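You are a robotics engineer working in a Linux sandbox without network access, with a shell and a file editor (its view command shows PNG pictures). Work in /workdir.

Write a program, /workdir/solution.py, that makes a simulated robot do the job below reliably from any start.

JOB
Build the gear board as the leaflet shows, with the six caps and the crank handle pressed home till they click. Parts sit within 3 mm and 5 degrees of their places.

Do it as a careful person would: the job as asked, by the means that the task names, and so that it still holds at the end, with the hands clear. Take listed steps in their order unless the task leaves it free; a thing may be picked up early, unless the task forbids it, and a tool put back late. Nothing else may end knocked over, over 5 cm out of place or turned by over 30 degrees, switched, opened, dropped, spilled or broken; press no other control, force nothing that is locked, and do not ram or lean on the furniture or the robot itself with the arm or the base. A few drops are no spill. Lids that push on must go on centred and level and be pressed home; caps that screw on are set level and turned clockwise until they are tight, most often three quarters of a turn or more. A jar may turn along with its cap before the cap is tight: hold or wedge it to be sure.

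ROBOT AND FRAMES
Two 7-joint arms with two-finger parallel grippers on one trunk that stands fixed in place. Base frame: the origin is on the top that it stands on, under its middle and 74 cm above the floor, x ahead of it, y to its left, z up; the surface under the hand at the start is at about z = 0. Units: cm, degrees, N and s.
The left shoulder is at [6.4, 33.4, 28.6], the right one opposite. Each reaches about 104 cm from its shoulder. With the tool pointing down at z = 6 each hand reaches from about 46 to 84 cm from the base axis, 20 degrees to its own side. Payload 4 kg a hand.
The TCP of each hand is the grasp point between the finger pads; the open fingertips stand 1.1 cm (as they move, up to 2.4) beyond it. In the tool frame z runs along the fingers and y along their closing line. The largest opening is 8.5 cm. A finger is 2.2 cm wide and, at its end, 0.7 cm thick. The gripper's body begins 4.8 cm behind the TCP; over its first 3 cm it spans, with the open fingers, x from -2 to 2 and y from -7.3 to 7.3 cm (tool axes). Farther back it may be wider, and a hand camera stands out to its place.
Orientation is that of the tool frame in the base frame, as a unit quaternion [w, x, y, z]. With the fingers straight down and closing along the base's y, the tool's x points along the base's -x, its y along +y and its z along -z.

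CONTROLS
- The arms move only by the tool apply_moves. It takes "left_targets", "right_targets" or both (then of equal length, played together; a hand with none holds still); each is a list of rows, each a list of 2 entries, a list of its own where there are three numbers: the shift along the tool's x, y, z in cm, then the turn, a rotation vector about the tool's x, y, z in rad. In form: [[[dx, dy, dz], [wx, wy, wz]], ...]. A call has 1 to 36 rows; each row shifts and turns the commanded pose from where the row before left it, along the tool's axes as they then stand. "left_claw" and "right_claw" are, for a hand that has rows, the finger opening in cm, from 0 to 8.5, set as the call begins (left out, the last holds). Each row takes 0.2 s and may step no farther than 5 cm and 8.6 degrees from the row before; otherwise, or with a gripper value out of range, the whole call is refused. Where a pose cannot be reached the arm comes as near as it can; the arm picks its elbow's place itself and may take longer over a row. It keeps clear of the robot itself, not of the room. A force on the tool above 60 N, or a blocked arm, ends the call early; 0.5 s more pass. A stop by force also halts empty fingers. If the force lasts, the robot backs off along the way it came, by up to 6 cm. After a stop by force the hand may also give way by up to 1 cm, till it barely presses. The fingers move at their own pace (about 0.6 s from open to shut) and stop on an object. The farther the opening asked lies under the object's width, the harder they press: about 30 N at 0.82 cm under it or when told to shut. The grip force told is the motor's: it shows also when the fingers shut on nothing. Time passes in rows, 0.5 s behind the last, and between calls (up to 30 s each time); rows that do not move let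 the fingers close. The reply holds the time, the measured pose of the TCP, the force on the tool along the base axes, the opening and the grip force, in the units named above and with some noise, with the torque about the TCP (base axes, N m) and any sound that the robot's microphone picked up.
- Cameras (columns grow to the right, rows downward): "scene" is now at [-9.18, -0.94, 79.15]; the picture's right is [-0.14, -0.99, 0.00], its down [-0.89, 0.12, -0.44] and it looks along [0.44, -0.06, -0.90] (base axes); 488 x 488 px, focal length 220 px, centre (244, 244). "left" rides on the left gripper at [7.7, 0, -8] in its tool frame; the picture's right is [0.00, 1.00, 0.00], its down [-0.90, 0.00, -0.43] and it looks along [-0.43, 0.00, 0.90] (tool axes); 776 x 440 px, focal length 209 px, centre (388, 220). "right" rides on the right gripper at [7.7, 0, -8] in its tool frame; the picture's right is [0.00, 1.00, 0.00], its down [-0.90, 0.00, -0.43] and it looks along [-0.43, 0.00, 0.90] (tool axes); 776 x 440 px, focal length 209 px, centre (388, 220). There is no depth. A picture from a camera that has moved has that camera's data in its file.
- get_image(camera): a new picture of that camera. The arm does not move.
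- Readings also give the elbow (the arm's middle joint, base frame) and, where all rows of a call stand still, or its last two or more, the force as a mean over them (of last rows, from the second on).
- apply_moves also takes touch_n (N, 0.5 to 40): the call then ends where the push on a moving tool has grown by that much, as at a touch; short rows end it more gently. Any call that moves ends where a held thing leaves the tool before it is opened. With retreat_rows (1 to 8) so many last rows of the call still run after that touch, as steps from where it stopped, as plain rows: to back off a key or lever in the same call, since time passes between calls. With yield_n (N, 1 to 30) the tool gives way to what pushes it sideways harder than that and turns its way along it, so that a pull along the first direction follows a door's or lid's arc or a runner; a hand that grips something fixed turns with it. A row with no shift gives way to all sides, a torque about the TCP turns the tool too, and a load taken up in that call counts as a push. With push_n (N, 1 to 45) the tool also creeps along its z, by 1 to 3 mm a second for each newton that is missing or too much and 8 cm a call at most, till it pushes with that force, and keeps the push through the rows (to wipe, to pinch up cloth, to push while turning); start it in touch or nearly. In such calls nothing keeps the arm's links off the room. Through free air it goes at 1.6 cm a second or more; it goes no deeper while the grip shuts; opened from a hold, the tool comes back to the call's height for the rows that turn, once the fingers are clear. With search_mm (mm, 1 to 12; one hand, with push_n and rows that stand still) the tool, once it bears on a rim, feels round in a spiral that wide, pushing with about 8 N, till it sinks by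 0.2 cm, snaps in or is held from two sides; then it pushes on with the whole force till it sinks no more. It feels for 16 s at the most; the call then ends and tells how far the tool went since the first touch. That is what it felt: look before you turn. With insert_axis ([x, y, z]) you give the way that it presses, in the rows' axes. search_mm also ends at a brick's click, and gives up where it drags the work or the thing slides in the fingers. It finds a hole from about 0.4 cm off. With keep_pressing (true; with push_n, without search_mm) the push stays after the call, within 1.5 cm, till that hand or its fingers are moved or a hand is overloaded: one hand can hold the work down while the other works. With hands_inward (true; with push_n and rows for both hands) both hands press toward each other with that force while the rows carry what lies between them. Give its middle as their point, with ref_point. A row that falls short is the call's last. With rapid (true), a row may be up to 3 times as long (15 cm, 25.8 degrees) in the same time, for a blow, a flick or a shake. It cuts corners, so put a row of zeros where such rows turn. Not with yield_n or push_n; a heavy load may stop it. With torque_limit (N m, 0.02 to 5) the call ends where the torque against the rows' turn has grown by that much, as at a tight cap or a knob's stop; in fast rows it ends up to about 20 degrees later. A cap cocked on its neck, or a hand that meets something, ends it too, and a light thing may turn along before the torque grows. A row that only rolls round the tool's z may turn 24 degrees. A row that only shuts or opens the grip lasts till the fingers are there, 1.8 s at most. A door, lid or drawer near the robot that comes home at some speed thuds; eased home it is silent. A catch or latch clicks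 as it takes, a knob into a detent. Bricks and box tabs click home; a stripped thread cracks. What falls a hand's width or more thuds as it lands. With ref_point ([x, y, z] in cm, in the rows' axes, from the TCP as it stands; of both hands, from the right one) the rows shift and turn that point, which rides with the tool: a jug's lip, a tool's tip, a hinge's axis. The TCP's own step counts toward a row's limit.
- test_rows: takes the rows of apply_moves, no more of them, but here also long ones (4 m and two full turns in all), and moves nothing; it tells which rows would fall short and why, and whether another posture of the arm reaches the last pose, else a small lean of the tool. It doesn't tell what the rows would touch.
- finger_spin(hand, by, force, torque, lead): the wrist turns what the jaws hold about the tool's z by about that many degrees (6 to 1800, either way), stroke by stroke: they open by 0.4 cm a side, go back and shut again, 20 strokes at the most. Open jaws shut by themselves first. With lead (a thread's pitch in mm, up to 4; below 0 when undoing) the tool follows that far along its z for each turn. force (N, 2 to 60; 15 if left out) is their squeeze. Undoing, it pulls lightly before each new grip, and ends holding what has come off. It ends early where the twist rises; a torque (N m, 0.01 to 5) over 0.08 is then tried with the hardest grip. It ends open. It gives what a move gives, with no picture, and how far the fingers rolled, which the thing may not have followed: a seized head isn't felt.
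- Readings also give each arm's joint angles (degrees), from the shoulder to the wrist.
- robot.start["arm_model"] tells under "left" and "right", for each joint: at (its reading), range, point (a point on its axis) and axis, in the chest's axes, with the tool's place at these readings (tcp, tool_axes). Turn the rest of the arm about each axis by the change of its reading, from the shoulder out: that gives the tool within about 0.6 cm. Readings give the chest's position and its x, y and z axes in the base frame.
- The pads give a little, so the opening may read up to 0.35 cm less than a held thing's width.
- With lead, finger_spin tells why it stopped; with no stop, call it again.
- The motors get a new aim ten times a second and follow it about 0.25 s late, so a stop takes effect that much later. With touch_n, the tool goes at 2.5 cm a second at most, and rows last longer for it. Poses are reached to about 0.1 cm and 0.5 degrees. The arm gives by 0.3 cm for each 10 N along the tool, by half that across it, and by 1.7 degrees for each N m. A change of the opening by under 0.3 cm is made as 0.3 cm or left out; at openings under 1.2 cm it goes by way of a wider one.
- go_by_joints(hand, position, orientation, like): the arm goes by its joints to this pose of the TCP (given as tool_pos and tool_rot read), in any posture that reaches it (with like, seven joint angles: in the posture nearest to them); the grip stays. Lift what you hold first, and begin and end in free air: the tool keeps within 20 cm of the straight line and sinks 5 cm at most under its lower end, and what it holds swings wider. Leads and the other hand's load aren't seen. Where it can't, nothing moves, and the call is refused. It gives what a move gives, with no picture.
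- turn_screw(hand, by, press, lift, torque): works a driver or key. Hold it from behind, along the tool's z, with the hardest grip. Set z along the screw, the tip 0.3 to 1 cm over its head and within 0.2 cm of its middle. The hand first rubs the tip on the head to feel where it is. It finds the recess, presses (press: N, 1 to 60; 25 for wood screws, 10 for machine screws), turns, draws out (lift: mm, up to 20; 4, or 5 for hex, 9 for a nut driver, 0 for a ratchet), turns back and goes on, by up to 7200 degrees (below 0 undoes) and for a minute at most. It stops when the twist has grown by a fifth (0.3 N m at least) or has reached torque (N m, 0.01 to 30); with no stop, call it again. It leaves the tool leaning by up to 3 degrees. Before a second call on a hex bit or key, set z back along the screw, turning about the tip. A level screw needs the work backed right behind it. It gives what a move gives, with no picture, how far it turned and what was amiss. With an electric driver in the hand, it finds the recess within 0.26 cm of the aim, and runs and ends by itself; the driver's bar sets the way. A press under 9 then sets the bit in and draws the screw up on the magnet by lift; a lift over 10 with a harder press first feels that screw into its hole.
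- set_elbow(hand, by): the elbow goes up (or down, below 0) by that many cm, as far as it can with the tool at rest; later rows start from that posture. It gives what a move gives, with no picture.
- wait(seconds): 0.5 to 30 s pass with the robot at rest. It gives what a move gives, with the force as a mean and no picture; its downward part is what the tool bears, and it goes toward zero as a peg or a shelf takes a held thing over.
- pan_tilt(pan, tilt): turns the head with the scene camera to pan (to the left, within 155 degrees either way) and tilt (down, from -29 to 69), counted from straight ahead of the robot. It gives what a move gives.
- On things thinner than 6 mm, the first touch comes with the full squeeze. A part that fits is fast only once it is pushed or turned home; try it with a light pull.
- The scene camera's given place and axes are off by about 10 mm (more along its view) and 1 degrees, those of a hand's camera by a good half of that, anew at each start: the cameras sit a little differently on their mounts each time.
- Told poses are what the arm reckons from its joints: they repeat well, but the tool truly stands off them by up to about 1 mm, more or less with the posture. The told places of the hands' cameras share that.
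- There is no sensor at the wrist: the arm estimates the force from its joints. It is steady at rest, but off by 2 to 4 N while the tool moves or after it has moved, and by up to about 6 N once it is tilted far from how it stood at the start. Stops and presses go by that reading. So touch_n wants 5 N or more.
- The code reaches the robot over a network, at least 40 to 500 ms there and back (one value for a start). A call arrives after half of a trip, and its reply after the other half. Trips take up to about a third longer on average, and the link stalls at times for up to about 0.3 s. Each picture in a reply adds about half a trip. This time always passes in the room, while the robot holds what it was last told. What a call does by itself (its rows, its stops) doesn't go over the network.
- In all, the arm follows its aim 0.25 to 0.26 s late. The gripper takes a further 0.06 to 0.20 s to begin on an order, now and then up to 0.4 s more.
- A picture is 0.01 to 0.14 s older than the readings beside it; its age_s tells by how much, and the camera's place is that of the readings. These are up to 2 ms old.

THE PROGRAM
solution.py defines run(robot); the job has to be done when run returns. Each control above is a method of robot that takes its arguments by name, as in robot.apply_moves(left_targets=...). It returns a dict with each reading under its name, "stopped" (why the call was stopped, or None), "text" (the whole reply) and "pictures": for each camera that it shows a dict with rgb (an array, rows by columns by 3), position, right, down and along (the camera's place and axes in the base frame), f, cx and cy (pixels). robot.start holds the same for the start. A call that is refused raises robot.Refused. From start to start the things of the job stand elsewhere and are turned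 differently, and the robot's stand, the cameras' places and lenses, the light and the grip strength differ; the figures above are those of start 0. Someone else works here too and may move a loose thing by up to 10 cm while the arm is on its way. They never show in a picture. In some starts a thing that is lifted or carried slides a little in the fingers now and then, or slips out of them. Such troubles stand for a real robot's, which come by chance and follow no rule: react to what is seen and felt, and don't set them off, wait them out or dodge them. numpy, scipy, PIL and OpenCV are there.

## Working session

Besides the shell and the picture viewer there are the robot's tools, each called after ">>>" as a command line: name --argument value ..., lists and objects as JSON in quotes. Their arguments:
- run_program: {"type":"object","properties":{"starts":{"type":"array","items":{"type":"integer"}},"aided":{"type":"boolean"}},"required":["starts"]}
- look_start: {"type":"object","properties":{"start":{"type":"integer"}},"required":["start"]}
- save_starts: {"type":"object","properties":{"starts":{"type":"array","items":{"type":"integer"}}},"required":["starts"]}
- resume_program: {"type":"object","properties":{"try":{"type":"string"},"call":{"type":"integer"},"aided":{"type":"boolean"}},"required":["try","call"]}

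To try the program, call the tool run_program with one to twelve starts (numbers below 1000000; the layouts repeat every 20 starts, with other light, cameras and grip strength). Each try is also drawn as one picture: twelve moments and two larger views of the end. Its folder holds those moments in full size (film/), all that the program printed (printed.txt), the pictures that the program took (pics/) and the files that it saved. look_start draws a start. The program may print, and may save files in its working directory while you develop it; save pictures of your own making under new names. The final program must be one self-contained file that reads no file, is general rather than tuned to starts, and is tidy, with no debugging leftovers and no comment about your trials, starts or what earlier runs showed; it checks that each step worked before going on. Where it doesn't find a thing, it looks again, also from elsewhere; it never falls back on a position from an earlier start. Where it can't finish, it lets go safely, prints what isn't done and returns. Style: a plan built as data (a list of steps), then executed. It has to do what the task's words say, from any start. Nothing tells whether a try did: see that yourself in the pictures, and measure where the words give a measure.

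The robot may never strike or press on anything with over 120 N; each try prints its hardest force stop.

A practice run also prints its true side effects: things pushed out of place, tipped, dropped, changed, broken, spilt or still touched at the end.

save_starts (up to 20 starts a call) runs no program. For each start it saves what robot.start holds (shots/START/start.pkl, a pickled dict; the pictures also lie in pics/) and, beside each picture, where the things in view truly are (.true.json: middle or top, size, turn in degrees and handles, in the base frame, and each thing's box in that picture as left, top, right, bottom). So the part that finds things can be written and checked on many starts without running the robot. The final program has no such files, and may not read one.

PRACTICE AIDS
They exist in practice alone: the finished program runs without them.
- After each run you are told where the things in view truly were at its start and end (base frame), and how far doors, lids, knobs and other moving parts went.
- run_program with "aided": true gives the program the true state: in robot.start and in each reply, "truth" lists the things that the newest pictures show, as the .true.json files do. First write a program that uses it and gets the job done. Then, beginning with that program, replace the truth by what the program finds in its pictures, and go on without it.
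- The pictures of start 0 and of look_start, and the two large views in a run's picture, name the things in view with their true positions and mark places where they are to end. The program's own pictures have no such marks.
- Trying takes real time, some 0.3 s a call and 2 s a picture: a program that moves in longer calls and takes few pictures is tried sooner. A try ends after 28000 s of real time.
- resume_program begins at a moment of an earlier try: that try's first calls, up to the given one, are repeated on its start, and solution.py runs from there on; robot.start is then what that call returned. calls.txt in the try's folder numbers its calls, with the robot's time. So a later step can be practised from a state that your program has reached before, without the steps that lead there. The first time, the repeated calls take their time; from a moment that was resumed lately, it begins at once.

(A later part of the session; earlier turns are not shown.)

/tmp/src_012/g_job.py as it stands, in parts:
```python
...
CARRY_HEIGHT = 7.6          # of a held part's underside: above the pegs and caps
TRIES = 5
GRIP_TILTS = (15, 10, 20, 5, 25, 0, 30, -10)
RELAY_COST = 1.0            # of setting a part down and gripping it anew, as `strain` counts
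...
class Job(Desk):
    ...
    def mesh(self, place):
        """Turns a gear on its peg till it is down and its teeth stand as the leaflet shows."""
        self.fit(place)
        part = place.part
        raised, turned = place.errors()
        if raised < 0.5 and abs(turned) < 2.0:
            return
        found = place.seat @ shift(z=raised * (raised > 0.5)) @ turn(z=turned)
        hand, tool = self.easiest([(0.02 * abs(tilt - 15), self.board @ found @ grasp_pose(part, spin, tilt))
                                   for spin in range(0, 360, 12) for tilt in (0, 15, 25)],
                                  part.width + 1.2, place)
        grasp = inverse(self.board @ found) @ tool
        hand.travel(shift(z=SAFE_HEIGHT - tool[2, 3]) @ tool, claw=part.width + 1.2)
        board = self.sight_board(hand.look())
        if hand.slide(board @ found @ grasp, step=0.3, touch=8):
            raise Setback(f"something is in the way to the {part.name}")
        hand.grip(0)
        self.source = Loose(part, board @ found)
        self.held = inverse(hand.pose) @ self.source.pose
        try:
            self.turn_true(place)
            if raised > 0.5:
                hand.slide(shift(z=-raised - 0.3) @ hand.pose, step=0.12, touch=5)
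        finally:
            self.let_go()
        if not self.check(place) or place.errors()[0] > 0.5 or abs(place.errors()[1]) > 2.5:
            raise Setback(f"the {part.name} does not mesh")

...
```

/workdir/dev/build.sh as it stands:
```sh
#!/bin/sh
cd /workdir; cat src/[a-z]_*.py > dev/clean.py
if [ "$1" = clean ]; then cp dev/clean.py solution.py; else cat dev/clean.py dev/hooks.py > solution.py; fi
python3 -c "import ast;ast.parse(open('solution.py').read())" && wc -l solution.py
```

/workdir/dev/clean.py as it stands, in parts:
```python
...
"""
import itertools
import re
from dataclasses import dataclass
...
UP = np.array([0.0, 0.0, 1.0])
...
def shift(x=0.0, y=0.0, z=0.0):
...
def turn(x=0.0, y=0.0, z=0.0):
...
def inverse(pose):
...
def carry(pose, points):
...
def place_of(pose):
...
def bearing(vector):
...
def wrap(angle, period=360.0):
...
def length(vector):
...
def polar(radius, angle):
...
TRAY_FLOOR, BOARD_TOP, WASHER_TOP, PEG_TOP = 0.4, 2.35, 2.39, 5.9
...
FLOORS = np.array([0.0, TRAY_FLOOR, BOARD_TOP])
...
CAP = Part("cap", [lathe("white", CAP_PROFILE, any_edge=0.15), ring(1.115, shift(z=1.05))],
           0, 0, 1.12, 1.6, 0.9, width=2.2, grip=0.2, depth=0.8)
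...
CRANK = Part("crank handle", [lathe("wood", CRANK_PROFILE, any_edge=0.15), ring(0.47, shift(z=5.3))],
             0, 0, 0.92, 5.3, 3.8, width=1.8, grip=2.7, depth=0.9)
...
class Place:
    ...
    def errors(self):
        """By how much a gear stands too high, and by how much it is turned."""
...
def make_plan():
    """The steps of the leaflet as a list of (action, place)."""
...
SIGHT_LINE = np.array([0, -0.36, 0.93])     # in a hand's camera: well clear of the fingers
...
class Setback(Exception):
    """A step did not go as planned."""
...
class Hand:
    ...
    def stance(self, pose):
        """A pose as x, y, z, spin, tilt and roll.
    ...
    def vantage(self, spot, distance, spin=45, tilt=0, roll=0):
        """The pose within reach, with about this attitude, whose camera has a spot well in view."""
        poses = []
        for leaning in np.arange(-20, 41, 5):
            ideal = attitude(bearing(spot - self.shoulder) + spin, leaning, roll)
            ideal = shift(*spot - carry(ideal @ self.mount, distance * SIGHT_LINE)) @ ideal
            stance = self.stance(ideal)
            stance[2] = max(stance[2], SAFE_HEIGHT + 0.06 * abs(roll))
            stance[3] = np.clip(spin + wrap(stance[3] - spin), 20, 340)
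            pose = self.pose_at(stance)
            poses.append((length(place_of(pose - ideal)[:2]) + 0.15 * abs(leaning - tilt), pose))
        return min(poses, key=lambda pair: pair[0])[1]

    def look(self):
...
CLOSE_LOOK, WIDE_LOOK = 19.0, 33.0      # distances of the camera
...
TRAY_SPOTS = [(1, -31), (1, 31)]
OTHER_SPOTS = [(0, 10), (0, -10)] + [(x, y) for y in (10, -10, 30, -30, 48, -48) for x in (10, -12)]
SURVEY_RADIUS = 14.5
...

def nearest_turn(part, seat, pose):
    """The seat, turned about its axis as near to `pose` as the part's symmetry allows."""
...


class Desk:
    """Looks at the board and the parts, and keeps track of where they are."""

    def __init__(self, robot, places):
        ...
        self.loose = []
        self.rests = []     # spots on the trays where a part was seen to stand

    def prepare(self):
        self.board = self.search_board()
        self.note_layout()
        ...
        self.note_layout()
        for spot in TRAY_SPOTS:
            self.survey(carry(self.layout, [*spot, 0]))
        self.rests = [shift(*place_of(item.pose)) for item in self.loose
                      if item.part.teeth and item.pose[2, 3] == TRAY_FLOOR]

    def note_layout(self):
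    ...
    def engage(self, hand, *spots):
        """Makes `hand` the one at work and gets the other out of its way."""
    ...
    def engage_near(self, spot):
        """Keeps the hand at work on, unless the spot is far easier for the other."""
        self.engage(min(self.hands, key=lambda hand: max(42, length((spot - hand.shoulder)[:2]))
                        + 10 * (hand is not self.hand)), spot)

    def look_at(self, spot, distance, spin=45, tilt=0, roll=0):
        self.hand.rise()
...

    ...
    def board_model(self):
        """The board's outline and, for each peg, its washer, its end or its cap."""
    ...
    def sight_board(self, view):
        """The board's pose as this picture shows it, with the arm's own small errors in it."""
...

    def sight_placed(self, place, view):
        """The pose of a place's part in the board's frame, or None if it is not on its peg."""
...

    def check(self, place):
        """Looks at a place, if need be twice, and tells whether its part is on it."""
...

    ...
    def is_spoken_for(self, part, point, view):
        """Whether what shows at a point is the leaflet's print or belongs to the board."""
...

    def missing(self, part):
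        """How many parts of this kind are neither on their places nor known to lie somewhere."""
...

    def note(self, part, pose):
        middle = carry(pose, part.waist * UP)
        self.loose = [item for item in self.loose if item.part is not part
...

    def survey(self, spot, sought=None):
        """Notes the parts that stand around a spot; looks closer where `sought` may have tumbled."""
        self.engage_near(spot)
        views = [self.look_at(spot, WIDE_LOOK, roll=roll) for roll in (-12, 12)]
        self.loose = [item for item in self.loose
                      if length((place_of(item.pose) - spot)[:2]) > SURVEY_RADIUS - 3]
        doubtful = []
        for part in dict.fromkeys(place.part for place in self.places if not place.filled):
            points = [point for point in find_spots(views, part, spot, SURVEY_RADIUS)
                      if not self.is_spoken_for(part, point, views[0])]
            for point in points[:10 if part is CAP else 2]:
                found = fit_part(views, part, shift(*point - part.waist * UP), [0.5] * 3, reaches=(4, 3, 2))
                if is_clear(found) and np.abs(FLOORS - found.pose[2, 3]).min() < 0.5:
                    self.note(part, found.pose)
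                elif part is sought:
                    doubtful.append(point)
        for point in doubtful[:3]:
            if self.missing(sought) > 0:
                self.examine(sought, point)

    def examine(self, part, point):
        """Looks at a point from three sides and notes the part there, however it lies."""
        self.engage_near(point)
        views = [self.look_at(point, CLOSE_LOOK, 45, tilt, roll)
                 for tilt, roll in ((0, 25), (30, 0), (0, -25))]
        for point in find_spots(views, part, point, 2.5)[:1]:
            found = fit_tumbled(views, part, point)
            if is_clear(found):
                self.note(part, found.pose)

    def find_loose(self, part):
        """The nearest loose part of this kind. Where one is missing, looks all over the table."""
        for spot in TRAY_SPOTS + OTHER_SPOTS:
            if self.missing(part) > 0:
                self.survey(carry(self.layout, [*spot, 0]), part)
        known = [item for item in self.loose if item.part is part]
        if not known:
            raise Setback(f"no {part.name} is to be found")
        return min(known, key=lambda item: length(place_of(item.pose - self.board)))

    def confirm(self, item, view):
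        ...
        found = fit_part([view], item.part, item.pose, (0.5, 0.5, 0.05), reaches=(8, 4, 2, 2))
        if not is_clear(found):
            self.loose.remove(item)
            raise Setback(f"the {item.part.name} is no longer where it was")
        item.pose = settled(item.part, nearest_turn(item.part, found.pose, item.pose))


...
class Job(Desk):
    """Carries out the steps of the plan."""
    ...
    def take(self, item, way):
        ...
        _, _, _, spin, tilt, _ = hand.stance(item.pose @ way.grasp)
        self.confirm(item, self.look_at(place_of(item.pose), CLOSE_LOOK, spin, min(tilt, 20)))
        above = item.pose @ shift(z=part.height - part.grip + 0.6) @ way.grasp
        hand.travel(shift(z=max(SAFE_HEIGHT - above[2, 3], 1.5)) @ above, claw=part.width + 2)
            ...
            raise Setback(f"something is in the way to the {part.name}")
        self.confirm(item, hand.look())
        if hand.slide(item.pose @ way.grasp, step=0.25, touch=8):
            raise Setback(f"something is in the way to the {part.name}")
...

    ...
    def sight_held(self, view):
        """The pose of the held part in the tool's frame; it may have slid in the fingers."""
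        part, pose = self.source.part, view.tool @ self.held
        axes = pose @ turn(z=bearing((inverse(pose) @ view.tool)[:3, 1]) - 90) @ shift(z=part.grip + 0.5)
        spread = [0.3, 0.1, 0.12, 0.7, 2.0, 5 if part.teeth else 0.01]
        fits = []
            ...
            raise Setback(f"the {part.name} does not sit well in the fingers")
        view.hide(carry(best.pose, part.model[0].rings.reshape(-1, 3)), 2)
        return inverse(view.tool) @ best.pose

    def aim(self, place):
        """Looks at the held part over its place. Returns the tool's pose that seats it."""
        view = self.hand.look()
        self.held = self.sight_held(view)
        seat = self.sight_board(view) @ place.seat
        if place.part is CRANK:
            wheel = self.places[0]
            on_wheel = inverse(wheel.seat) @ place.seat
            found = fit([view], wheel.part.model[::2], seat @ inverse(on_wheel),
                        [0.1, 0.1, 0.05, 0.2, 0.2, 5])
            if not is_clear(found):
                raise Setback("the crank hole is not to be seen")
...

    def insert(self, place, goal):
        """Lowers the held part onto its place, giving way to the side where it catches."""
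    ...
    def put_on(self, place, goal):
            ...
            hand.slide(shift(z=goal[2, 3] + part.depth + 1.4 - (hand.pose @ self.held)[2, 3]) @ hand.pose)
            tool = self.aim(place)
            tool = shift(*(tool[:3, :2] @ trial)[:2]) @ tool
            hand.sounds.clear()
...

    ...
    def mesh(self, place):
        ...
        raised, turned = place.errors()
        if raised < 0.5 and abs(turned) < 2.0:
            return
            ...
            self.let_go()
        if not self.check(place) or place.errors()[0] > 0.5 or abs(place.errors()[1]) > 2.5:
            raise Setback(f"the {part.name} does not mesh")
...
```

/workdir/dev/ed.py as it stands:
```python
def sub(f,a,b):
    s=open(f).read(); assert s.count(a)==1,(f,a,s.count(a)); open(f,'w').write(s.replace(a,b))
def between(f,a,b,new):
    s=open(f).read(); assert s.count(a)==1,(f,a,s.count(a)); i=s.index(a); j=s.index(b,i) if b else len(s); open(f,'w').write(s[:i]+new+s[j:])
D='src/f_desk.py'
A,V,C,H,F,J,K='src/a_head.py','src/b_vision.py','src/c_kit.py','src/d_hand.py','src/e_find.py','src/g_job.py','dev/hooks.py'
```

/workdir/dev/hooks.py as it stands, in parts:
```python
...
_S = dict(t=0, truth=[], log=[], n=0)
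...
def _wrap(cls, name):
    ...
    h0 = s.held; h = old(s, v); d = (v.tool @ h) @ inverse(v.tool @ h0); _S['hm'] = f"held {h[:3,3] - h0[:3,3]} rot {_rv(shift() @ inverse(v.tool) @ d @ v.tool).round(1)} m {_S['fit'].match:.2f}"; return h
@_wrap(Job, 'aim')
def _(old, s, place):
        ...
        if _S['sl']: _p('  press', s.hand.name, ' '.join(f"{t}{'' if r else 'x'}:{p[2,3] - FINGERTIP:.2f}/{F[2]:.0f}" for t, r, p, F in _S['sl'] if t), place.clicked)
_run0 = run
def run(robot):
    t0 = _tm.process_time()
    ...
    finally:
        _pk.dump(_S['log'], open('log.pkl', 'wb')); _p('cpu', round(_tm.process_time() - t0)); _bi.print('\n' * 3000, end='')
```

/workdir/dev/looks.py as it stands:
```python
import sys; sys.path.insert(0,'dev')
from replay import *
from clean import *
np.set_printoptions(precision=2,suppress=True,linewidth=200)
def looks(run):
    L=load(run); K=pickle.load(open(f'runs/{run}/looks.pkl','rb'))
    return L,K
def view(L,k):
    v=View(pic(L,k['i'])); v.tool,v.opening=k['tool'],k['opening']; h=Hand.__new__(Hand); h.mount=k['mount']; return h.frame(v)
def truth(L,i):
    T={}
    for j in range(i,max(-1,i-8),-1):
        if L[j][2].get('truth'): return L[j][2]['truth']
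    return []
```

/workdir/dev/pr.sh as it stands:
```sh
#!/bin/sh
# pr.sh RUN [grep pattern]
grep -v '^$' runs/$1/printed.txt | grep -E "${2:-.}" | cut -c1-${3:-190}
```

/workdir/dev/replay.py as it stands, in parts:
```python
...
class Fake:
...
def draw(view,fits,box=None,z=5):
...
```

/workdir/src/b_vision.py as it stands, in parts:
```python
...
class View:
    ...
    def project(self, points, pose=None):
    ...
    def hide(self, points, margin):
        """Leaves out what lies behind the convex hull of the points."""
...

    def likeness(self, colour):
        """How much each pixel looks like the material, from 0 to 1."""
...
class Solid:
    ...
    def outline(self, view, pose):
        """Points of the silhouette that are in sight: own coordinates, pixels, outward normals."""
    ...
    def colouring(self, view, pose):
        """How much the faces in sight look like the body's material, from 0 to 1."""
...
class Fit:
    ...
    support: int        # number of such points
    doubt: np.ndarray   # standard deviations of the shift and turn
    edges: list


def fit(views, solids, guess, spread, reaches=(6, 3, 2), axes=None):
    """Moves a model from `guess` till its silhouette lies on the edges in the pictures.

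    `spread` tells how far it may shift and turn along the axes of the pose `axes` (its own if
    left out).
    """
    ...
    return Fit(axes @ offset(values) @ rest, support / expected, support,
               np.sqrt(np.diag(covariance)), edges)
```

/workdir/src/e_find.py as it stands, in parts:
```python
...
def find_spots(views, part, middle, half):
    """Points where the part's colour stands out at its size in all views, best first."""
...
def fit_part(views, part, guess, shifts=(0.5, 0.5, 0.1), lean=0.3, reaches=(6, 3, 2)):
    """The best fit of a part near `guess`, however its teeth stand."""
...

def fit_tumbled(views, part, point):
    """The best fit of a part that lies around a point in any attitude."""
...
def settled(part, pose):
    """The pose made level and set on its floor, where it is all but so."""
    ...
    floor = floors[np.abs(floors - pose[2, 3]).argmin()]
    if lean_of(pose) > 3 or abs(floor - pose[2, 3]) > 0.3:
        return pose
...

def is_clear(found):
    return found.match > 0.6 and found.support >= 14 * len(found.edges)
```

```bash
cd /workdir && cat > dev/t7.py <<'E'
from looks import *
run='012_start5'
L,K=looks(run); S=[k for k in K if 'survey' in k['why']][:2]; vs=[view(L,k) for k in S]; spot=carry(S[0]['layout'],[1,-31,0])
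print((find_spots(vs,CAP,spot,SURVEY_RADIUS)[:25]).round(1).tolist())
run='012_start2'
L,K=looks(run); S=[k for k in K if 'survey' in k['why']][:2]; vs=[view(L,k) for k in S]; spot=carry(S[0]['layout'],[1,-31,0]); print([ (k['hand'],k['table']) for k in S])
p=find_spots(vs,CRANK,spot,SURVEY_RADIUS)[0]; print(p)
f=fit_part(vs,CRANK,shift(*p-CRANK.waist*UP),[.5]*3,reaches=(4,3,2)); print(f.pose[:3,3],f.match)
ims=[]
for v,e in zip(vs,f.edges):
    g=Fit(f.pose,0,0,0,[e]); ims.append(draw(v,[g],z=6))
cv2.imwrite('dev/a.png',np.hstack(ims)[...,::-1])
E
python3 dev/t7.py; dev/pr.sh 012_start2 calib;  dev/pr.sh 012_start5 calib; dev/pr.sh 012_start1 calib; dev/pr.sh 012_start0 calib
```

```text
[[32.2, -51.4, 0.5], [26.5, -45.4, 1.0], [33.5, -34.7, 1.5], [39.0, -37.7, 5.5], [32.2, -45.4, 0.5], [38.5, -40.4, 6.0], [21.0, -45.4, 1.0], [23.5, -34.7, 1.0], [40.2, -41.2, 1.0], [33.5, -53.9, 2.5], [19.5, -38.2, 1.5], [26.5, -51.4, 0.5], [20.7, -51.4, 0.5], [21.0, -34.9, 0.5], [29.0, -53.9, 2.0], [25.2, -34.9, 6.0], [37.2, -50.4, 4.5], [17.5, -51.9, 6.5]]
[('right', np.float64(0.06166903723009082)), ('right', np.float64(0.06166903723009082))]
[ 41.47 -26.22   5.5 ]
[ 41.76 -26.74   0.65] 0.4854368932038835
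[18 47] calib left 0.88 [ 7.79 -0.48 -9.  ] [29.99 11.37  0.14] 0.04
[33 81] calib right 0.89 [ 7.29  0.41 -8.03] [30.03 11.28  0.06] -0.12
[16 35] calib left 0.89 [ 7.9  -0.21 -8.62] [ 26.45 -13.42   0.08] 0.07
[31 73] calib right 0.85 [ 7.75 -0.08 -8.46] [ 26.48 -13.41   0.03] -0.0
[16 33] calib left 0.9 [ 7.28 -0.16 -8.53] [ 26.44 -20.48   0.02] 0.03
[31 70] calib right 0.9 [ 7.3   0.19 -7.19] [ 26.48 -20.48   0.08] 0.08
[16 32] calib left 0.9 [ 7.81  0.45 -7.62] [29.91 -9.86  0.02] 0.18
[31 66] calib right 0.91 [ 7.46 -0.08 -7.3 ] [29.99 -9.88  0.09] 0.17
```

View /workdir/dev/a.png

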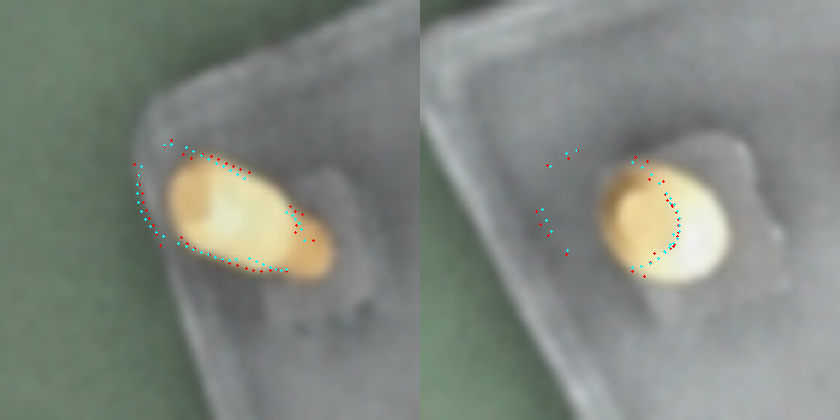

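```bash
cd /workdir && cat > dev/t8.py <<'E'
from looks import *
# colouring of caps at pegs with and without cap; gear fits with masks
plan=make_plan(); places=list(dict.fromkeys(p for _,p in plan))
for run in sys.argv[1:]:
    L,K=looks(run); pos=[];neg=[]
    for k in K:
        if 'check' not in k['why']: continue
        v=view(L,k); T=[t for t in truth(L,k['i']) if t['name']=='peg cap']
        for n,pl in enumerate(places[6:12]):
            seat=k['board']@pl.seat; px=v.project(place_of(seat))
            if not(250<px[0]<526 and 40<px[1]<230) or not k['filled'][n]: continue
            has=any(length(t['centre'][:2]-seat[:2,3])<1 for t in T)
            if not has and k['filled'][6+n] and run[-1] not in '25': continue
            f=fit_part([v],CAP,seat,(.1,.1,.4)); (pos if has else neg).append((f.match,CAP.model[0].colouring(v,f.pose),n))
    pos,neg=np.array(pos).reshape(-1,3),np.array(neg).reshape(-1,3)
    for nm,a in (('cap',pos),('bare',neg)):
        if len(a): print(run,nm,len(a),'match',np.percentile(a[:,0],[0,10,50,100]),'col',np.percentile(a[:,1],[0,10,50,90,100]), 'worst peg',a[a[:,1].argmax(),2])
run='012_start2'
L,K=looks(run); S=[k for k in K if 'survey' in k['why']][:2]; vs=[view(L,k) for k in S]; spot=carry(S[0]['layout'],[1,-31,0])
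p=find_spots(vs,CRANK,spot,SURVEY_RADIUS)[0]
for r in ((8,5,3,2),(6,4,3,2)):
    f=fit_part(vs,CRANK,shift(*p-CRANK.waist*UP),[.5]*3,reaches=r); print(f.pose[:3,3],f.match)
f=fit_part(vs,CRANK,shift(*p[:2],.5),[.5]*3,reaches=(4,3,2)); print(f.pose[:3,3],f.match)
E
python3 dev/t8.py 012_start0 012_start1 012_start2 012_start5
```

```text
012_start0 cap 113 match [0.76 0.91 1.   1.  ] col [0.66 0.75 0.82 0.87 0.9 ] worst peg 0.0
012_start0 bare 13 match [0.36 0.38 0.5  0.81] col [0.03 0.04 0.08 0.18 0.19] worst peg 4.0
012_start1 cap 96 match [0.78 0.93 1.   1.  ] col [0.76 0.81 0.86 0.9  0.92] worst peg 0.0
012_start1 bare 11 match [0.43 0.45 0.5  0.88] col [0.02 0.03 0.05 0.12 0.25] worst peg 4.0
012_start2 cap 19 match [0.91 0.95 1.   1.  ] col [0.66 0.69 0.77 0.8  0.81] worst peg 2.0
012_start2 bare 27 match [0.2  0.41 0.6  0.94] col [0.01 0.02 0.06 0.15 0.16] worst peg 4.0
012_start5 bare 18 match [0.36 0.52 0.69 0.91] col [0.01 0.02 0.09 0.16 0.18] worst peg 0.0
[ 40.94 -26.21   0.88] 0.9607843137254902
[ 41.82 -26.87  -0.57] 0.7156862745098039
[ 40.95 -26.22   0.83] 0.9603960396039604
```

```bash
cd /workdir && python3 - <<'E'
import sys; sys.path.insert(0,'dev')
from ed import *
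sub(A,'import itertools\n','import copy\nimport itertools\n')
sub(V,'''    def likeness(self, colour):''','''    def without(self, bodies):
        """A copy that leaves out the given pairs of a solid and its pose."""
        view = copy.copy(self)
        view.clear = self.clear.copy()
        for solid, pose in bodies:
            view.hide(carry(pose, solid.rings.reshape(-1, 3)), 2)
        return view

    def likeness(self, colour):''')
sub(V,'''    doubt: np.ndarray   # standard deviations of the shift and turn
    edges: list
''','''    doubt: np.ndarray   # standard deviations of the shift and turn
    edges: list
    body: Solid

    def is_clear(self):
        """Whether both the outline and the colour within it are the body's."""
        return (self.match > 0.6 and self.support >= 14 * len(self.edges)
                and np.mean([self.body.colouring(e.view, self.pose) for e in self.edges]) > 0.35)
''')
sub(V,"np.sqrt(np.diag(covariance)), edges)","np.sqrt(np.diag(covariance)), edges, solids[0])")
between(F,'\n\ndef is_clear(found):',None,'')
sub(F,"abs(floor - pose[2, 3]) > 0.3:","abs(floor - pose[2, 3]) > 0.5:")
between(D,'def nearest_turn(','class Desk:','''def nearest_turn(pose, period, like):
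    """The pose, turned about its axis by a multiple of `period` to be nearest to `like`."""
    apart = bearing((inverse(pose) @ like)[:3, 0])
    return pose @ turn(z=apart - wrap(apart, period) if period else apart)


''')
sub(D,'''        self.rests = []     # spots on the trays where a part was seen to stand
''','''        self.rests = []     # spots on the trays where a part was seen to stand
        self.spins = itertools.cycle((45, 45, 80, 110, 60))     # each survey has another outlook
''')
sub(D,'''        for spot in TRAY_SPOTS:
            self.survey(carry(self.layout, [*spot, 0]))
''','''        for spot in TRAY_SPOTS:
            self.survey(carry(self.layout, [*spot, 0]))
        for part in self.wanted():
            self.search(part, TRAY_SPOTS)
''')
between(D,'''        self.engage(min(self.hands, key=lambda hand: max(42''','    def look_at','''        def effort(hand):
            distance = length((spot - hand.shoulder)[:2])
            return max(0, distance - 42, 5 * (19 - distance)) + 10 * (hand is not self.hand)

        self.engage(min(self.hands, key=effort), spot)

''')
between(D,'    def sight_placed(','    def check(','''    def past_tops(self, view, board):
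        """The picture without the caps and the crank handle that are in place."""
        return view.without([(place.part.model[0], board @ place.seat)
                             for place in self.places[6:] if place.filled])

    def sight_placed(self, place, view):
        """The pose of a place's part in the board's frame, or None if it is not on its peg."""
        part, board = place.part, self.sight_board(view)
        if part.teeth:
            view = self.past_tops(view, board)
        found = max((fit_part([view], part, board @ place.seat @ shift(z=raised), (0.1, 0.1, 0.4))
                     for raised in (0, 0.9)), key=lambda found: found.match)
        pose = inverse(board) @ found.pose
        if part.teeth and self.places[-1].filled:       # the handle hides its hole
            pose = nearest_turn(pose, 360 / part.teeth, place.seat)
        off = place_of(pose - place.seat)
        return pose if found.is_clear() and length(off[:2]) < 0.25 and -0.5 < off[2] < 1.4 else None

''')
between(D,'    def missing(','    def note(','''    def wanted(self):
        return list(dict.fromkeys(place.part for place in self.places if not place.filled))

    def missing(self, part):
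        """How many parts of this kind are neither on their places nor known to lie somewhere."""
        return (sum(place.part is part and not place.filled for place in self.places)
                - sum(item.part is part for item in self.loose))

''')
between(D,'    def survey(',None,'''    def survey(self, spot, sought=None):
        """Notes the parts that stand around a spot; looks closer where `sought` may have tumbled."""
        self.engage_near(spot)
        spin = next(self.spins)
        views = [self.look_at(spot, WIDE_LOOK, spin, roll=roll) for roll in (-12, 12)]
        self.loose = [item for item in self.loose
                      if length((place_of(item.pose) - spot)[:2]) > SURVEY_RADIUS
                      or fit_part(views, item.part, item.pose, [0.3] * 3, 1, (3, 2)).is_clear()]
        doubtful = []
        for part in self.wanted():
            points = [point for point in find_spots(views, part, spot, SURVEY_RADIUS)
                      if not self.is_spoken_for(part, point, views[0])]
            for point in points[:20 if part is CAP else 3]:
                if self.missing(part) <= 0 or self.is_known(point):
                    continue
                found = fit_standing(views, part, point)
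                if found:
                    self.note(part, found.pose)
                elif part is sought:
                    doubtful.append(point)
        for point in doubtful[:2]:
            if self.missing(sought) > 0 and not self.is_known(point):
                self.examine(sought, point)

    def examine(self, part, point):
        """Looks at a point from three sides and notes the part there, however it lies."""
        self.engage_near(point)
        views = [self.look_at(point, CLOSE_LOOK, 45, tilt, roll)
                 for tilt, roll in ((0, 25), (30, 0), (0, -25))]
        for point in find_spots(views, part, point, 2.5)[:1]:
            found = fit_tumbled(views, part, point)
            if found.is_clear():
                self.note(part, found.pose)

    def search(self, part, spots):
        for spot in spots:
            if self.missing(part) > 0:
                self.survey(carry(self.layout, [*spot, 0]), part)

    def find_loose(self, part):
        """The nearest loose part of this kind. Where one is missing, looks all over the table."""
        self.search(part, TRAY_SPOTS + OTHER_SPOTS)
        known = [item for item in self.loose if item.part is part]
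        if not known:
            raise Setback(f"no {part.name} is to be found")
        return min(known, key=lambda item: length(place_of(item.pose - self.board)))

    def confirm(self, item, views):
        """Refits a loose part in fresh pictures; forgets it if it has gone.

        Its height is only told by two or more of them.
        """
        shifts = (0.5, 0.5, 0.4 if views[1:] else 0.05)
        found = fit_part(views, item.part, item.pose, shifts, reaches=(8, 4, 2, 2))
        if not found.is_clear():
            self.loose.remove(item)
            raise Setback(f"the {item.part.name} is no longer where it was")
        item.pose = settled(item.part, nearest_turn(found.pose, item.part.period, item.pose))
''')
sub(D,'''    def note(self, part, pose):
''','''    def is_known(self, point):
        """Whether a point lies on or right beside one of the known loose parts."""
        return any(length((carry(item.pose, item.part.waist * UP) - point)[:2]) < item.part.radius + 0.5
                   for item in self.loose)

    def note(self, part, pose):
''')
sub(F,'def fit_tumbled(','''def fit_standing(views, part, point):
    """The fit of a part that stands upright about a point, or None."""
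    for height in (TRAY_FLOOR, point[2] - part.waist):
        found = fit_part(views, part, shift(*point[:2], height), [0.5] * 3, reaches=(4, 3, 2))
        if found.is_clear() and np.abs(FLOORS - found.pose[2, 3]).min() < 0.6:
            return found
    return None


def fit_tumbled(''')
sub(J,'''        self.confirm(item, self.look_at(place_of(item.pose), CLOSE_LOOK, spin, min(tilt, 20)))
''','''        close = self.look_at(place_of(item.pose), CLOSE_LOOK, spin, min(tilt, 20))
        self.confirm(item, [close])
''')
sub(J,'''        self.confirm(item, hand.look())
''','''        nearest = hand.look()
        self.confirm(item, [nearest, close])
        self.confirm(item, [nearest])
''')
sub(J,'''        part, pose = self.source.part, view.tool @ self.held
''','''        part, pose = self.source.part, view.tool @ self.held
        view = self.past_tops(view, self.board) if part.teeth else view
''')
sub(J,'''        view.hide(carry(best.pose, part.model[0].rings.reshape(-1, 3)), 2)
        return inverse(view.tool) @ best.pose

    def aim(self, place):
        """Looks at the held part over its place. Returns the tool's pose that seats it."""
        view = self.hand.look()
        self.held = self.sight_held(view)
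        seat = self.sight_board(view) @ place.seat
''','''        return inverse(view.tool) @ best.pose

    def sight_seat(self, place):
        """Looks at the held part and the board. Returns the pose of the place's seat."""
        view = self.hand.look()
        self.held = self.sight_held(view)
        view = view.without([(place.part.model[0], view.tool @ self.held)])
        seat = self.sight_board(view) @ place.seat
''')
sub(J,'''            if not is_clear(found):
                raise Setback("the crank hole is not to be seen")
            seat = found.pose @ on_wheel
        return nearest_turn(place.part, seat, view.tool @ self.held) @ inverse(self.held)
''','''            if not found.is_clear():
                raise Setback("the crank hole is not to be seen")
            seat = found.pose @ on_wheel
        return nearest_turn(seat, place.part.period, view.tool @ self.held)
''')
sub(J,'''            found = fit([view], wheel.part.model[::2], seat @ inverse(on_wheel),
                        [0.1, 0.1, 0.05, 0.2, 0.2, 5])
''','''            found = fit([self.past_tops(view, self.board)], wheel.part.model[::2],
                        seat @ inverse(on_wheel), [0.1, 0.1, 0.05, 0.2, 0.2, 5])
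''')
sub(J,'''            view = self.hand.look()
            self.held = self.sight_held(view)
            seat = self.sight_board(view) @ place.seat
            turned = wrap(bearing((inverse(seat) @ view.tool @ self.held)[:3, 0]), place.part.period)
''','''            seat = self.sight_seat(place)
            turned = bearing((inverse(seat) @ self.hand.pose @ self.held)[:3, 0])
''')
sub(J,"            tool = self.aim(place)\n","            tool = self.sight_seat(place) @ inverse(self.held)\n")
sub(J,"if raised < 0.5 and abs(turned) < 2.0:","if raised < 0.5 and abs(turned) < 2.8:")
sub(J,"abs(place.errors()[1]) > 2.5:","abs(place.errors()[1]) > 3.3:")
sub(H,'''            stance = self.stance(ideal)
            stance[2]''','''            stance = self.stance(ideal)
            out = stance[:2] - self.shoulder[:2]
            stance[:2] += polar(length(out), np.clip(bearing(out), -80, 80)) - out
            stance[2]''')
sub(K,"@_wrap(Job, 'aim')","@_wrap(Job, 'sight_seat')")
sub(K,"_run0 = run\n",'''@_wrap(Job, '__init__')
def _(old, s, *a): _S['job'] = s; old(s, *a)
@_wrap(Hand, 'look')
def _(old, h):
    import sys
    v = old(h); j = _S['job']; f = sys._getframe(1); names = []
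    while f: names.append(f.f_code.co_name); f = f.f_back
    _S.setdefault('looks', []).append(dict(i=_S['n'], hand=h.name, tool=v.tool, opening=v.opening, mount=h.mount, table=h.table, board=j.board, layout=j.layout, why=[n for n in names if n[0] not in '_<'][:4], filled=[p.filled for p in j.places], held=j.held)); return v
_run0 = run
''')
sub(K,"_pk.dump(_S['log'], open('log.pkl', 'wb'));","_pk.dump(_S['log'], open('log.pkl', 'wb')); _pk.dump(_S.get('looks'), open('looks.pkl', 'wb'));")
E
grep -n "is_clear(\|nearest_turn(" src/*.py; dev/build.sh
cat > dev/t9.py <<'E'
from looks import *
# re-run sight_placed on all check looks
for run in sys.argv[1:]:
    L,K=looks(run); R=Fake(L,0); job=Job(R,make_plan()); o=[]
    for k in K:
        if 'check' not in k['why'] or not k['filled'][-1]: continue
        v=view(L,k); job.board=k['board']
        for p,f in zip(job.places,k['filled']): p.pose=p.seat if f else None
        ray=v.pose[:3,:3]@SIGHT_LINE; pl=min(job.places[:6],key=lambda p:length(np.cross(ray,place_of(job.board@p.seat)-place_of(v.pose))))
        p=job.sight_placed(pl,v); t=[t for t in truth(L,k['i']) if t['name']==pl.name]
        o.append(f"{pl.name[:3]} "+('None' if p is None else f"{(p-pl.seat)[2,3]:.1f},{wrap(bearing((job.board@p)[:3,0])-t[0]['yaw'],pl.part.period):.1f}"))
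    print(run,' '.join(o))
E
python3 dev/t9.py 012_start0 012_start1
```

```text
src/b_vision.py:183:    def is_clear(self):
src/e_find.py:84:        if found.is_clear() and np.abs(FLOORS - found.pose[2, 3]).min() < 0.6:
src/f_desk.py:20:def nearest_turn(pose, period, like):
src/f_desk.py:189:            pose = nearest_turn(pose, 360 / part.teeth, place.seat)
src/f_desk.py:191:        return pose if found.is_clear() and length(off[:2]) < 0.25 and -0.5 < off[2] < 1.4 else None
src/f_desk.py:243:                      or fit_part(views, item.part, item.pose, [0.3] * 3, 1, (3, 2)).is_clear()]
src/f_desk.py:267:            if found.is_clear():
src/f_desk.py:290:        if not found.is_clear():
src/f_desk.py:293:        item.pose = settled(item.part, nearest_turn(found.pose, item.part.period, item.pose))
src/g_job.py:191:            if not found.is_clear():
src/g_job.py:194:        return nearest_turn(seat, place.part.period, view.tool @ self.held)
1470 solution.py
012_start0 blu -0.0,0.3 blu 0.0,22.8 blu -0.0,22.7 blu 0.0,22.8 blu 0.0,0.3 yel 0.2,0.6 yel 0.1,0.9 yel 0.4,0.6 yel -0.0,1.1 yel 0.3,0.7 yel 0.1,0.3 yel 0.2,0.7 yel 0.1,0.5 yel 0.2,0.3 yel 0.1,0.8 yel 0.2,0.6 yel 0.2,0.4 yel 0.2,0.6 gre 0.0,0.1 gre -0.0,0.2 red -0.1,0.0 red -0.0,-0.2 pur 0.1,0.8 pur 0.1,0.4 ora -0.0,0.6 ora 0.0,0.6 blu -0.0,0.3 yel 0.0,-0.0 gre 0.0,0.3 red 0.1,-0.2 pur -0.0,0.1 ora -0.0,0.8 blu -0.1,0.3
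012_start1 blu -0.0,0.1 blu 0.0,23.1 blu -0.0,23.1 blu 0.0,23.2 blu 0.0,-0.3 yel 0.2,0.5 yel 0.1,-0.4 yel 0.1,-0.5 yel 0.1,-0.3 yel 0.2,-0.3 yel 0.0,0.0 yel 0.0,-0.2 yel 0.2,0.2 yel 0.0,0.3 gre 0.1,-0.1 gre 0.0,0.0 red 0.0,0.1 red 0.1,0.2 pur 0.0,0.6 pur 0.1,-0.1 ora 0.0,0.3 ora 0.1,-0.4 blu 0.0,-0.1 yel 0.1,0.6 gre 0.0,0.1 red 0.1,0.4 pur 0.2,0.2 ora 0.1,-0.2 blu -0.0,-0.1
```

```bash
cd /workdir && sed -i 's/raised < 0.5/raised < RIDING/; s/raised > 0.5/raised > RIDING/g; s/place.errors()\[0\] > 0.5/place.errors()[0] > RIDING/' src/g_job.py && python3 - <<'E'
import sys; sys.path.insert(0,'dev')
from ed import *
sub(J,"TRIES = 5\n","RIDING = 0.6                # a gear that stands this high rides on its neighbour's teeth\nTRIES = 5\n")
E
grep -n RIDING src/g_job.py; dev/build.sh
```

```text
4:RIDING = 0.6                # a gear that stands this high rides on its neighbour's teeth
296:        if raised < RIDING and abs(turned) < 2.8:
298:        found = place.seat @ shift(z=raised * (raised > RIDING)) @ turn(z=turned)
312:            if raised > RIDING:
316:        if not self.check(place) or place.errors()[0] > RIDING or abs(place.errors()[1]) > 3.3:
1471 solution.py
```

>>> run_program --starts '[5,2,4,6]' --aided true

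```text
start 5: the program ran to its end; ended at 931 s after 426 calls; force stops 0; side effects: none; picture: runs/013_start5/film.png
truly, at the start (base frame, cm): gear board middle [26.4, -13.4, 3.0], turned -90.0 degrees; blue gear middle [35.3, 14.5, 1.7], turned -84.0 degrees; yellow gear middle [34.7, 25.7, 1.7], turned -47.0 degrees; green gear middle [36.0, -38.0, 1.7], turned -16.0 degrees; red gear middle [23.5, 12.2, 1.7], turned 27.0 degrees; purple gear middle [23.0, -37.7, 1.7], turned 58.0 degrees; orange gear middle [22.8, 23.8, 1.7], turned 101.0 degrees; peg cap middle [20.8, -45.5, 1.2], turned -135.0 degrees; peg cap middle [20.8, -51.3, 1.2], turned -135.0 degrees; peg cap middle [26.4, -45.5, 1.2], turned -135.0 degrees; peg cap middle [26.4, -51.3, 1.2], turned -135.0 degrees; peg cap middle [32.0, -45.5, 1.2], turned -135.0 degrees; peg cap middle [32.0, -51.3, 1.2], turned -135.0 degrees; crank handle middle [37.5, -51.0, 3.3], turned -135.0 degrees; leaflet middle [53.8, -13.4, 13.3], turned -91.0 degrees; grey cap tray middle [29.0, -44.0, 0.8], turned -90.0 degrees
truly, at the end (base frame, cm): gear board middle [26.4, -13.4, 3.0], turned -90.0 degrees; blue gear middle [24.3, -3.6, 3.7], turned 172.0 degrees; yellow gear middle [28.8, -7.7, 3.7], turned -131.0 degrees; green gear middle [26.4, -12.3, 3.7], turned 23.0 degrees; red gear middle [29.8, -16.7, 3.7], turned -161.0 degrees; purple gear middle [25.8, -19.2, 3.7], turned 26.0 degrees; orange gear middle [24.1, -24.0, 3.7], turned 142.0 degrees; peg cap middle [26.4, -12.2, 5.9], turned -63.0 degrees; peg cap middle [25.7, -19.2, 5.9], turned -51.0 degrees; peg cap middle [24.2, -3.6, 5.9], turned -64.0 degrees; peg cap middle [29.8, -16.6, 5.9], turned -63.0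 degrees; peg cap middle [28.8, -7.7, 5.9], turned -85.0 degrees; peg cap middle [24.1, -24.0, 5.9], turned -63.0 degrees; crank handle middle [21.7, -3.3, 5.2], turned -171.0 degrees; grey cap tray middle [29.0, -44.0, 0.8], turned -90.0 degrees; grey gear tray middle [28.8, 18.8, 0.7], turned -84.0 degrees
truly, parts that move: swing speed dial turns from 0 (shut) to 120 (open) degrees: 0 at the start, 0 to 0 on the way, 0 at the end

start 2: the program ran to its end; ended at 727 s after 383 calls; force stops 0; side effects: none; picture: runs/013_start2/film.png
truly, at the start (base frame, cm): gear board middle [30.0, 11.3, 3.0], turned -90.0 degrees; blue gear middle [36.9, 37.2, 1.7], turned -86.0 degrees; yellow gear middle [36.7, 48.4, 1.7], turned -49.0 degrees; green gear middle [39.5, -13.2, 1.7], turned -16.0 degrees; red gear middle [25.0, 35.4, 1.7], turned 25.0 degrees; purple gear middle [26.6, -13.0, 1.7], turned 58.0 degrees; orange gear middle [24.8, 47.0, 1.7], turned 99.0 degrees; peg cap middle [24.3, -20.7, 1.2], turned -135.0 degrees; peg cap middle [24.3, -26.5, 1.2], turned -135.0 degrees; peg cap middle [29.9, -20.7, 1.2], turned -135.0 degrees; peg cap middle [29.9, -26.5, 1.2], turned -135.0 degrees; peg cap middle [35.5, -20.7, 1.2], turned -135.0 degrees; peg cap middle [35.5, -26.5, 1.2], turned -135.0 degrees; crank handle middle [41.0, -26.2, 3.3], turned -135.0 degrees; leaflet middle [57.0, 11.3, 13.3], turned -90.0 degrees; grey cap tray middle [32.5, -19.2, 0.8], turned -90.0 degrees
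truly, at the end (base frame, cm): gear board middle [30.0, 11.3, 3.0], turned -90.0 degrees; blue gear middle [27.8, 21.1, 3.7], turned 169.0 degrees; yellow gear middle [32.3, 17.1, 3.7], turned -174.0 degrees; green gear middle [29.9, 12.5, 3.7], turned -6.0 degrees; red gear middle [33.4, 8.1, 3.7], turned -53.0 degrees; purple gear middle [29.2, 5.6, 3.7], turned 67.0 degrees; orange gear middle [27.7, 0.7, 3.7], turned 77.0 degrees; peg cap middle [29.9, 12.5, 5.9], turned -148.0 degrees; peg cap middle [27.7, 0.7, 5.9], turned -159.0 degrees; peg cap middle [27.8, 21.1, 5.9], turned -147.0 degrees; peg cap middle [33.4, 8.1, 6.0], turned 177.0 degrees; peg cap middle [32.3, 17.0, 5.9], turned -158.0 degrees; peg cap middle [29.2, 5.5, 5.9], turned 94.0 degrees; crank handle middle [25.3, 21.6, 5.2], turned 127.0 degrees; grey gear tray middle [30.6, 41.8, 0.7], turned -86.0 degrees

start 4: the program ran to its end; ended at 774 s after 401 calls; force stops 0; side effects: none; picture: runs/013_start4/film.png
truly, at the start (base frame, cm): gear board middle [30.0, -17.0, 3.0], turned -90.0 degrees; blue gear middle [38.3, 11.3, 1.7], turned -82.0 degrees; yellow gear middle [37.3, 22.5, 1.7], turned -45.0 degrees; green gear middle [39.5, -41.5, 1.7], turned -16.0 degrees; red gear middle [26.6, 8.7, 1.7], turned 29.0 degrees; purple gear middle [26.6, -41.3, 1.7], turned 58.0 degrees; orange gear middle [25.5, 20.2, 1.7], turned 103.0 degrees; peg cap middle [24.3, -49.0, 1.2], turned -135.0 degrees; peg cap middle [24.3, -54.8, 1.2], turned -135.0 degrees; peg cap middle [29.9, -49.0, 1.2], turned -135.0 degrees; peg cap middle [29.9, -54.8, 1.2], turned -135.0 degrees; peg cap middle [35.5, -49.0, 1.2], turned -135.0 degrees; peg cap middle [35.5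, -54.8, 1.2], turned -135.0 degrees; crank handle middle [41.0, -54.5, 3.3], turned -135.0 degrees; leaflet middle [57.0, -17.0, 13.3], turned -90.0 degrees; grey cap tray middle [32.5, -47.5, 0.8], turned -90.0 degrees
truly, at the end (base frame, cm): gear board middle [30.0, -17.0, 3.0], turned -90.0 degrees; blue gear middle [27.8, -7.2, 3.7], turned 172.0 degrees; yellow gear middle [32.3, -11.3, 3.7], turned -129.0 degrees; green gear middle [29.9, -15.7, 3.7], turned 24.0 degrees; red gear middle [33.4, -20.1, 3.7], turned 162.0 degrees; purple gear middle [29.2, -22.7, 3.7], turned 67.0 degrees; orange gear middle [27.6, -27.7, 3.7], turned -153.0 degrees; peg cap middle [29.9, -15.8, 5.9], turned -63.0 degrees; peg cap middle [27.7, -27.6, 5.9], turned -75.0 degrees; peg cap middle [27.8, -7.2, 5.9], turned -75.0 degrees; peg cap middle [33.4, -20.2, 5.9], turned -75.0 degrees; peg cap middle [32.3, -11.2, 5.9], turned -75.0 degrees; peg cap middle [29.3, -22.7, 5.9], turned -75.0 degrees; crank handle middle [25.2, -6.8, 5.2], turned -157.0 degrees; grey cap tray middle [32.5, -47.5, 0.8], turned -90.0 degrees; grey gear tray middle [31.7, 15.4, 0.7], turned -82.0 degrees
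truly, parts that move: swing speed dial turns from 0 (shut) to 120 (open) degrees: 0 at the start, 0 to 0 on the way, 0 at the end

start 6: the program ran to its end; ended at 755 s after 321 calls; force stops 0; side effects: none; picture: runs/013_start6/film.png
truly, at the start (base frame, cm): gear board middle [30.0, -9.9, 3.0], turned -90.0 degrees; blue gear middle [36.7, 15.2, 1.7], turned -85.0 degrees; yellow gear middle [36.3, 26.4, 1.7], turned -48.0 degrees; green gear middle [39.5, -34.4, 1.7], turned -16.0 degrees; red gear middle [24.8, 13.2, 1.7], turned 26.0 degrees; purple gear middle [26.6, -34.2, 1.7], turned 58.0 degrees; orange gear middle [24.4, 24.8, 1.7], turned 100.0 degrees; peg cap middle [24.3, -41.9, 1.2], turned -135.0 degrees; peg cap middle [24.3, -47.7, 1.2], turned -135.0 degrees; peg cap middle [29.9, -41.9, 1.2], turned -135.0 degrees; peg cap middle [29.9, -47.7, 1.2], turned -135.0 degrees; peg cap middle [35.5, -41.9, 1.2], turned -135.0 degrees; peg cap middle [35.5, -47.7, 1.2], turned -135.0 degrees; crank handle middle [41.0, -47.4, 3.3], turned -135.0 degrees; leaflet middle [57.0, -9.9, 13.3], turned -90.0 degrees; grey cap tray middle [32.5, -40.4, 0.8], turned -90.0 degrees
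truly, at the end (base frame, cm): gear board middle [29.9, -10.0, 3.0], turned -90.0 degrees; blue gear middle [27.7, -0.2, 3.7], turned 170.0 degrees; yellow gear middle [32.2, -4.4, 3.7], turned -86.0 degrees; green gear middle [29.8, -8.9, 3.7], turned 23.0 degrees; red gear middle [33.2, -13.3, 3.7], turned 18.0 degrees; purple gear middle [26.5, -34.0, 1.7], turned 53.0 degrees; orange gear middle [24.4, 24.8, 1.7], turned 100.0 degrees; peg cap middle [24.3, -41.9, 1.2], turned -135.0 degrees; peg cap middle [24.3, -47.7, 1.2], turned -135.0 degrees; peg cap middle [29.9, -41.9, 1.2], turned -135.0 degrees; peg cap middle [29.9, -47.7, 1.2], turned -135.0 degrees; peg cap middle [35.5, -41.9, 1.2], turned -135.0 degrees; peg cap middle [35.5, -47.7, 1.2], turned -135.0 degrees; crank handle middle [41.0, -47.4, 3.3], turned -135.0 degrees; grey cap tray middle [32.5, -40.4, 0.8], turned -90.0 degrees; grey gear tray middle [30.3, 19.7, 0.7], turned -85.0 degrees
```

```bash
cd /workdir && for s in 5 2 4; do echo "== $s"; dev/pr.sh 013_start$s '^[a-zA-Z]|UNTW|examine|!.*(reach|leant|block)' 150; done; echo == 6;  dev/pr.sh 013_start6 '.' 190 | sed -n '/TOOK red/,$p' | head -50
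```

```text
== 5
fit yellow gear: stopped in row 12 (left hand): the held thing left the tool; the commanded pose is now the measured one
fit red gear: the red gear is no longer where it was
The gear board is built.
== 2
The gear board is built.
== 4
The gear board is built.
== 6
[142 299] TOOK red gear left 0.8 [25. 13. 36. 15.] -> [ 34. -13.  41.  15.] 2.39 err [0.02 0.   0.  ] -0.2 tilt 0
[146 306]   aim held [-0.06 -0.01  0.17] rot [-0.3  0.2  0.3] m 0.88 board m 0.70 n 220 d [-0.06 -0.01] z 0.02 err [-0.04  0.02 -0.13] -0.6 tilt 1
[150 316]   insert [0.04,0.01,3.81] 5[-0.01,-0.03,0.33]
[151 316]   aim held [0.02 0.01 0.04] rot [ 0.4  2.7 -0.2] m 0.84 board m 0.69 n 226 d [-0.01 -0.02] z 0.00 err [ 0.05 -0.01 -0.19] 0.2 tilt 1
[156 332]   placed red gear [-0.05  0.    0.04] 0.1 err [ 0.05 -0.05  0.03] -0.3 tilt 0 False
[163 345] TOOK purple gear right 1.2 [ 27. -34.  47.  20.] -> [ 30. -16. 337.  20.] 2.52 err [-0.11 -0.04  0.  ] -0.2 tilt 0
[168 364]   aim held [-0.03  0.01  0.  ] rot [-0.   0.3 -0.2] m 0.88 board m 0.50 n 135 d [-0.04  0.01] z -0.05 err [-0.07 -0.06 -0.06] -0.3 tilt 0
[173 376]   insert [0.02,0.08,3.8,] 5[-0.03,0.03,1.21] 8[-0.06,0.05,0.03]
fit purple gear: the board is not where it was
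[185 410]   placed purple gear None False
[187 412]   placed purple gear None False
[191 422] survey [ 26.64 -34.08] ['cap 24,-42,0.4,0', 'cap 24,-48,0.4,0', 'cap 30,-48,0.4,0', 'cap 35,-48,0.4,0', 'cap 30,-42,0.4,0', 'cap 35,-42,0.4,0', 'cra 41,-47,0.6,0', 'ora 24,25,0.4,0
[198 437] TOOK purple gear right 1.2 [ 27. -34.  47.  20.] -> [ 30. -16. 337.  20.] 2.52 err [-0.09 -0.07  0.  ] 0.2 tilt 0
[203 455]   aim held [-0.03  0.02  0.01] rot [-0.2  0.2 -0. ] m 0.88 board m 0.53 n 144 d [ 0.   -0.03] z -0.05 err [-0.03  0.01 -0.06] 0.4 tilt 0
[207 466]   insert [,0.03,-0.01,3.86] 5[-0.07,0.01,0.08]
fit purple gear: the board is not where it was
[219 500]   placed purple gear None False
[221 502]   placed purple gear None False
[225 508] survey [ 26.66 -34.01] ['cap 24,-42,0.4,0', 'cap 24,-48,0.4,0', 'cap 30,-48,0.4,0', 'cap 35,-48,0.4,0', 'cap 30,-42,0.4,0', 'cap 35,-42,0.4,0', 'cra 41,-47,0.6,0', 'ora 24,25,0.4,0
[232 521] TOOK purple gear right 1.2 [ 27. -34.  46.  20.] -> [ 29. -16. 337.  20.] 2.52 err [-0.09 -0.11  0.  ] 0.1 tilt 0
[237 540]   aim held [-0.06  0.01  0.  ] rot [-0.1  0.   0.3] m 0.88 board m 0.51 n 137 d [-0.05 -0.01] z -0.06 err [-0.1  -0.02 -0.05] -0.2 tilt 0
[241 550]   insert [-0.01,-0.02,3.9,] 5[0.07,0.08,0.08]
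fit purple gear: the board is not where it was
[253 584]   placed purple gear None False
[255 586]   placed purple gear None False
[259 592] survey [ 26.67 -33.96] ['cap 24,-42,0.4,0', 'cap 24,-48,0.4,0', 'cap 30,-48,0.4,0', 'cap 35,-48,0.4,0', 'cap 30,-42,0.4,0', 'cap 35,-42,0.4,0', 'cra 41,-47,0.6,0', 'ora 24,25,0.4,0
[266 606] TOOK purple gear right 1.2 [ 27. -34.  44.  20.] -> [ 29. -16. 336.  20.] 2.52 err [ 0.   -0.11  0.  ] 0.2 tilt 0
[271 624]   aim held [0.02 0.01 0.02] rot [-0.1  0.   0.3] m 0.90 board m 0.54 n 148 d [-0.05 -0.04] z -0.07 err [-0.11 -0.05 -0.01] -0.1 tilt 0
[275 635]   insert [,0.03,-0.03,3.75] 5[-0.04,0.01,0.08]
fit purple gear: the board is not where it was
[287 669]   placed purple gear None False
[289 671]   placed purple gear None False
[293 677] survey [ 26.73 -33.9 ] ['cap 24,-42,0.4,0', 'cap 24,-48,0.4,0', 'cap 30,-48,0.4,0', 'cap 35,-48,0.4,0', 'cap 30,-42,0.4,0', 'cap 35,-42,0.4,0', 'cra 41,-47,0.6,0', 'ora 24,25,0.4,0
[300 691] TOOK purple gear right 1.2 [ 27. -34.  43.  20.] -> [ 29. -16. 337.  20.] 2.52 err [-0.14 -0.06  0.  ] 0.2 tilt 0
[305 709]   aim held [-0.03  0.01 -0.01] rot [ 0.1  0.1 -0. ] m 0.91 board m 0.55 n 151 d [-0.04 -0.  ] z -0.03 err [-0.13  0.03 -0.04] 0.2 tilt 0
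[310 722]   insert [-0.02,0.,,3.87] 5[-0.03,-0.02,0.89] 8[,0.01,-0.01,0.02]
fit purple gear: the board is not where it was
Stopped: fit purple gear has failed 5 times
Not done: fit purple gear, mesh purple gear, fit orange gear, mesh orange gear, fit cap of the blue gear, press cap of the blue gear, fit cap of the yellow gear, press cap of the yellow gear
[321 755] cpu 16
```

```bash
cd /workdir && cat > dev/t10.py <<'E'
from looks import *
run=sys.argv[1]; L,K=looks(run); job=Job(Fake(L,0),make_plan()); ims=[]
for i in map(int,sys.argv[2].split(',')):
    k=[k for k in K if k['i']<=i][-1]; v=view(L,k); job.board=k['board']
    for p,f in zip(job.places,k['filled']): p.pose=p.seat if f else None
    f=fit([v],job.board_model(),job.board,[1,1,.08,.15,.15,1],(5,3,2)); print(k['i'],k['why'],f.match,f.support,f.doubt,(f.pose-job.board)[:3,3])
    im=draw(v,[f],(68,0,708,400),2)
    for s in job.board_model():
        for q in s.outline(v,f.pose)[1]: cv2.circle(im,tuple(np.int32((q-(68,0)+.5)*2)),1,(0,0,255),-1)
    ims.append(im)
cv2.imwrite('dev/a.png',np.vstack(ims)[...,::-1])
E
python3 dev/t10.py 013_start6 174
```

```text
174 ['sight_seat', 'turn_true', 'put_on', 'fit'] 0.37969924812030076 101 [0.01 0.01 0.01 0.07 0.1  0.06] [-0.03  0.04 -0.01]
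```

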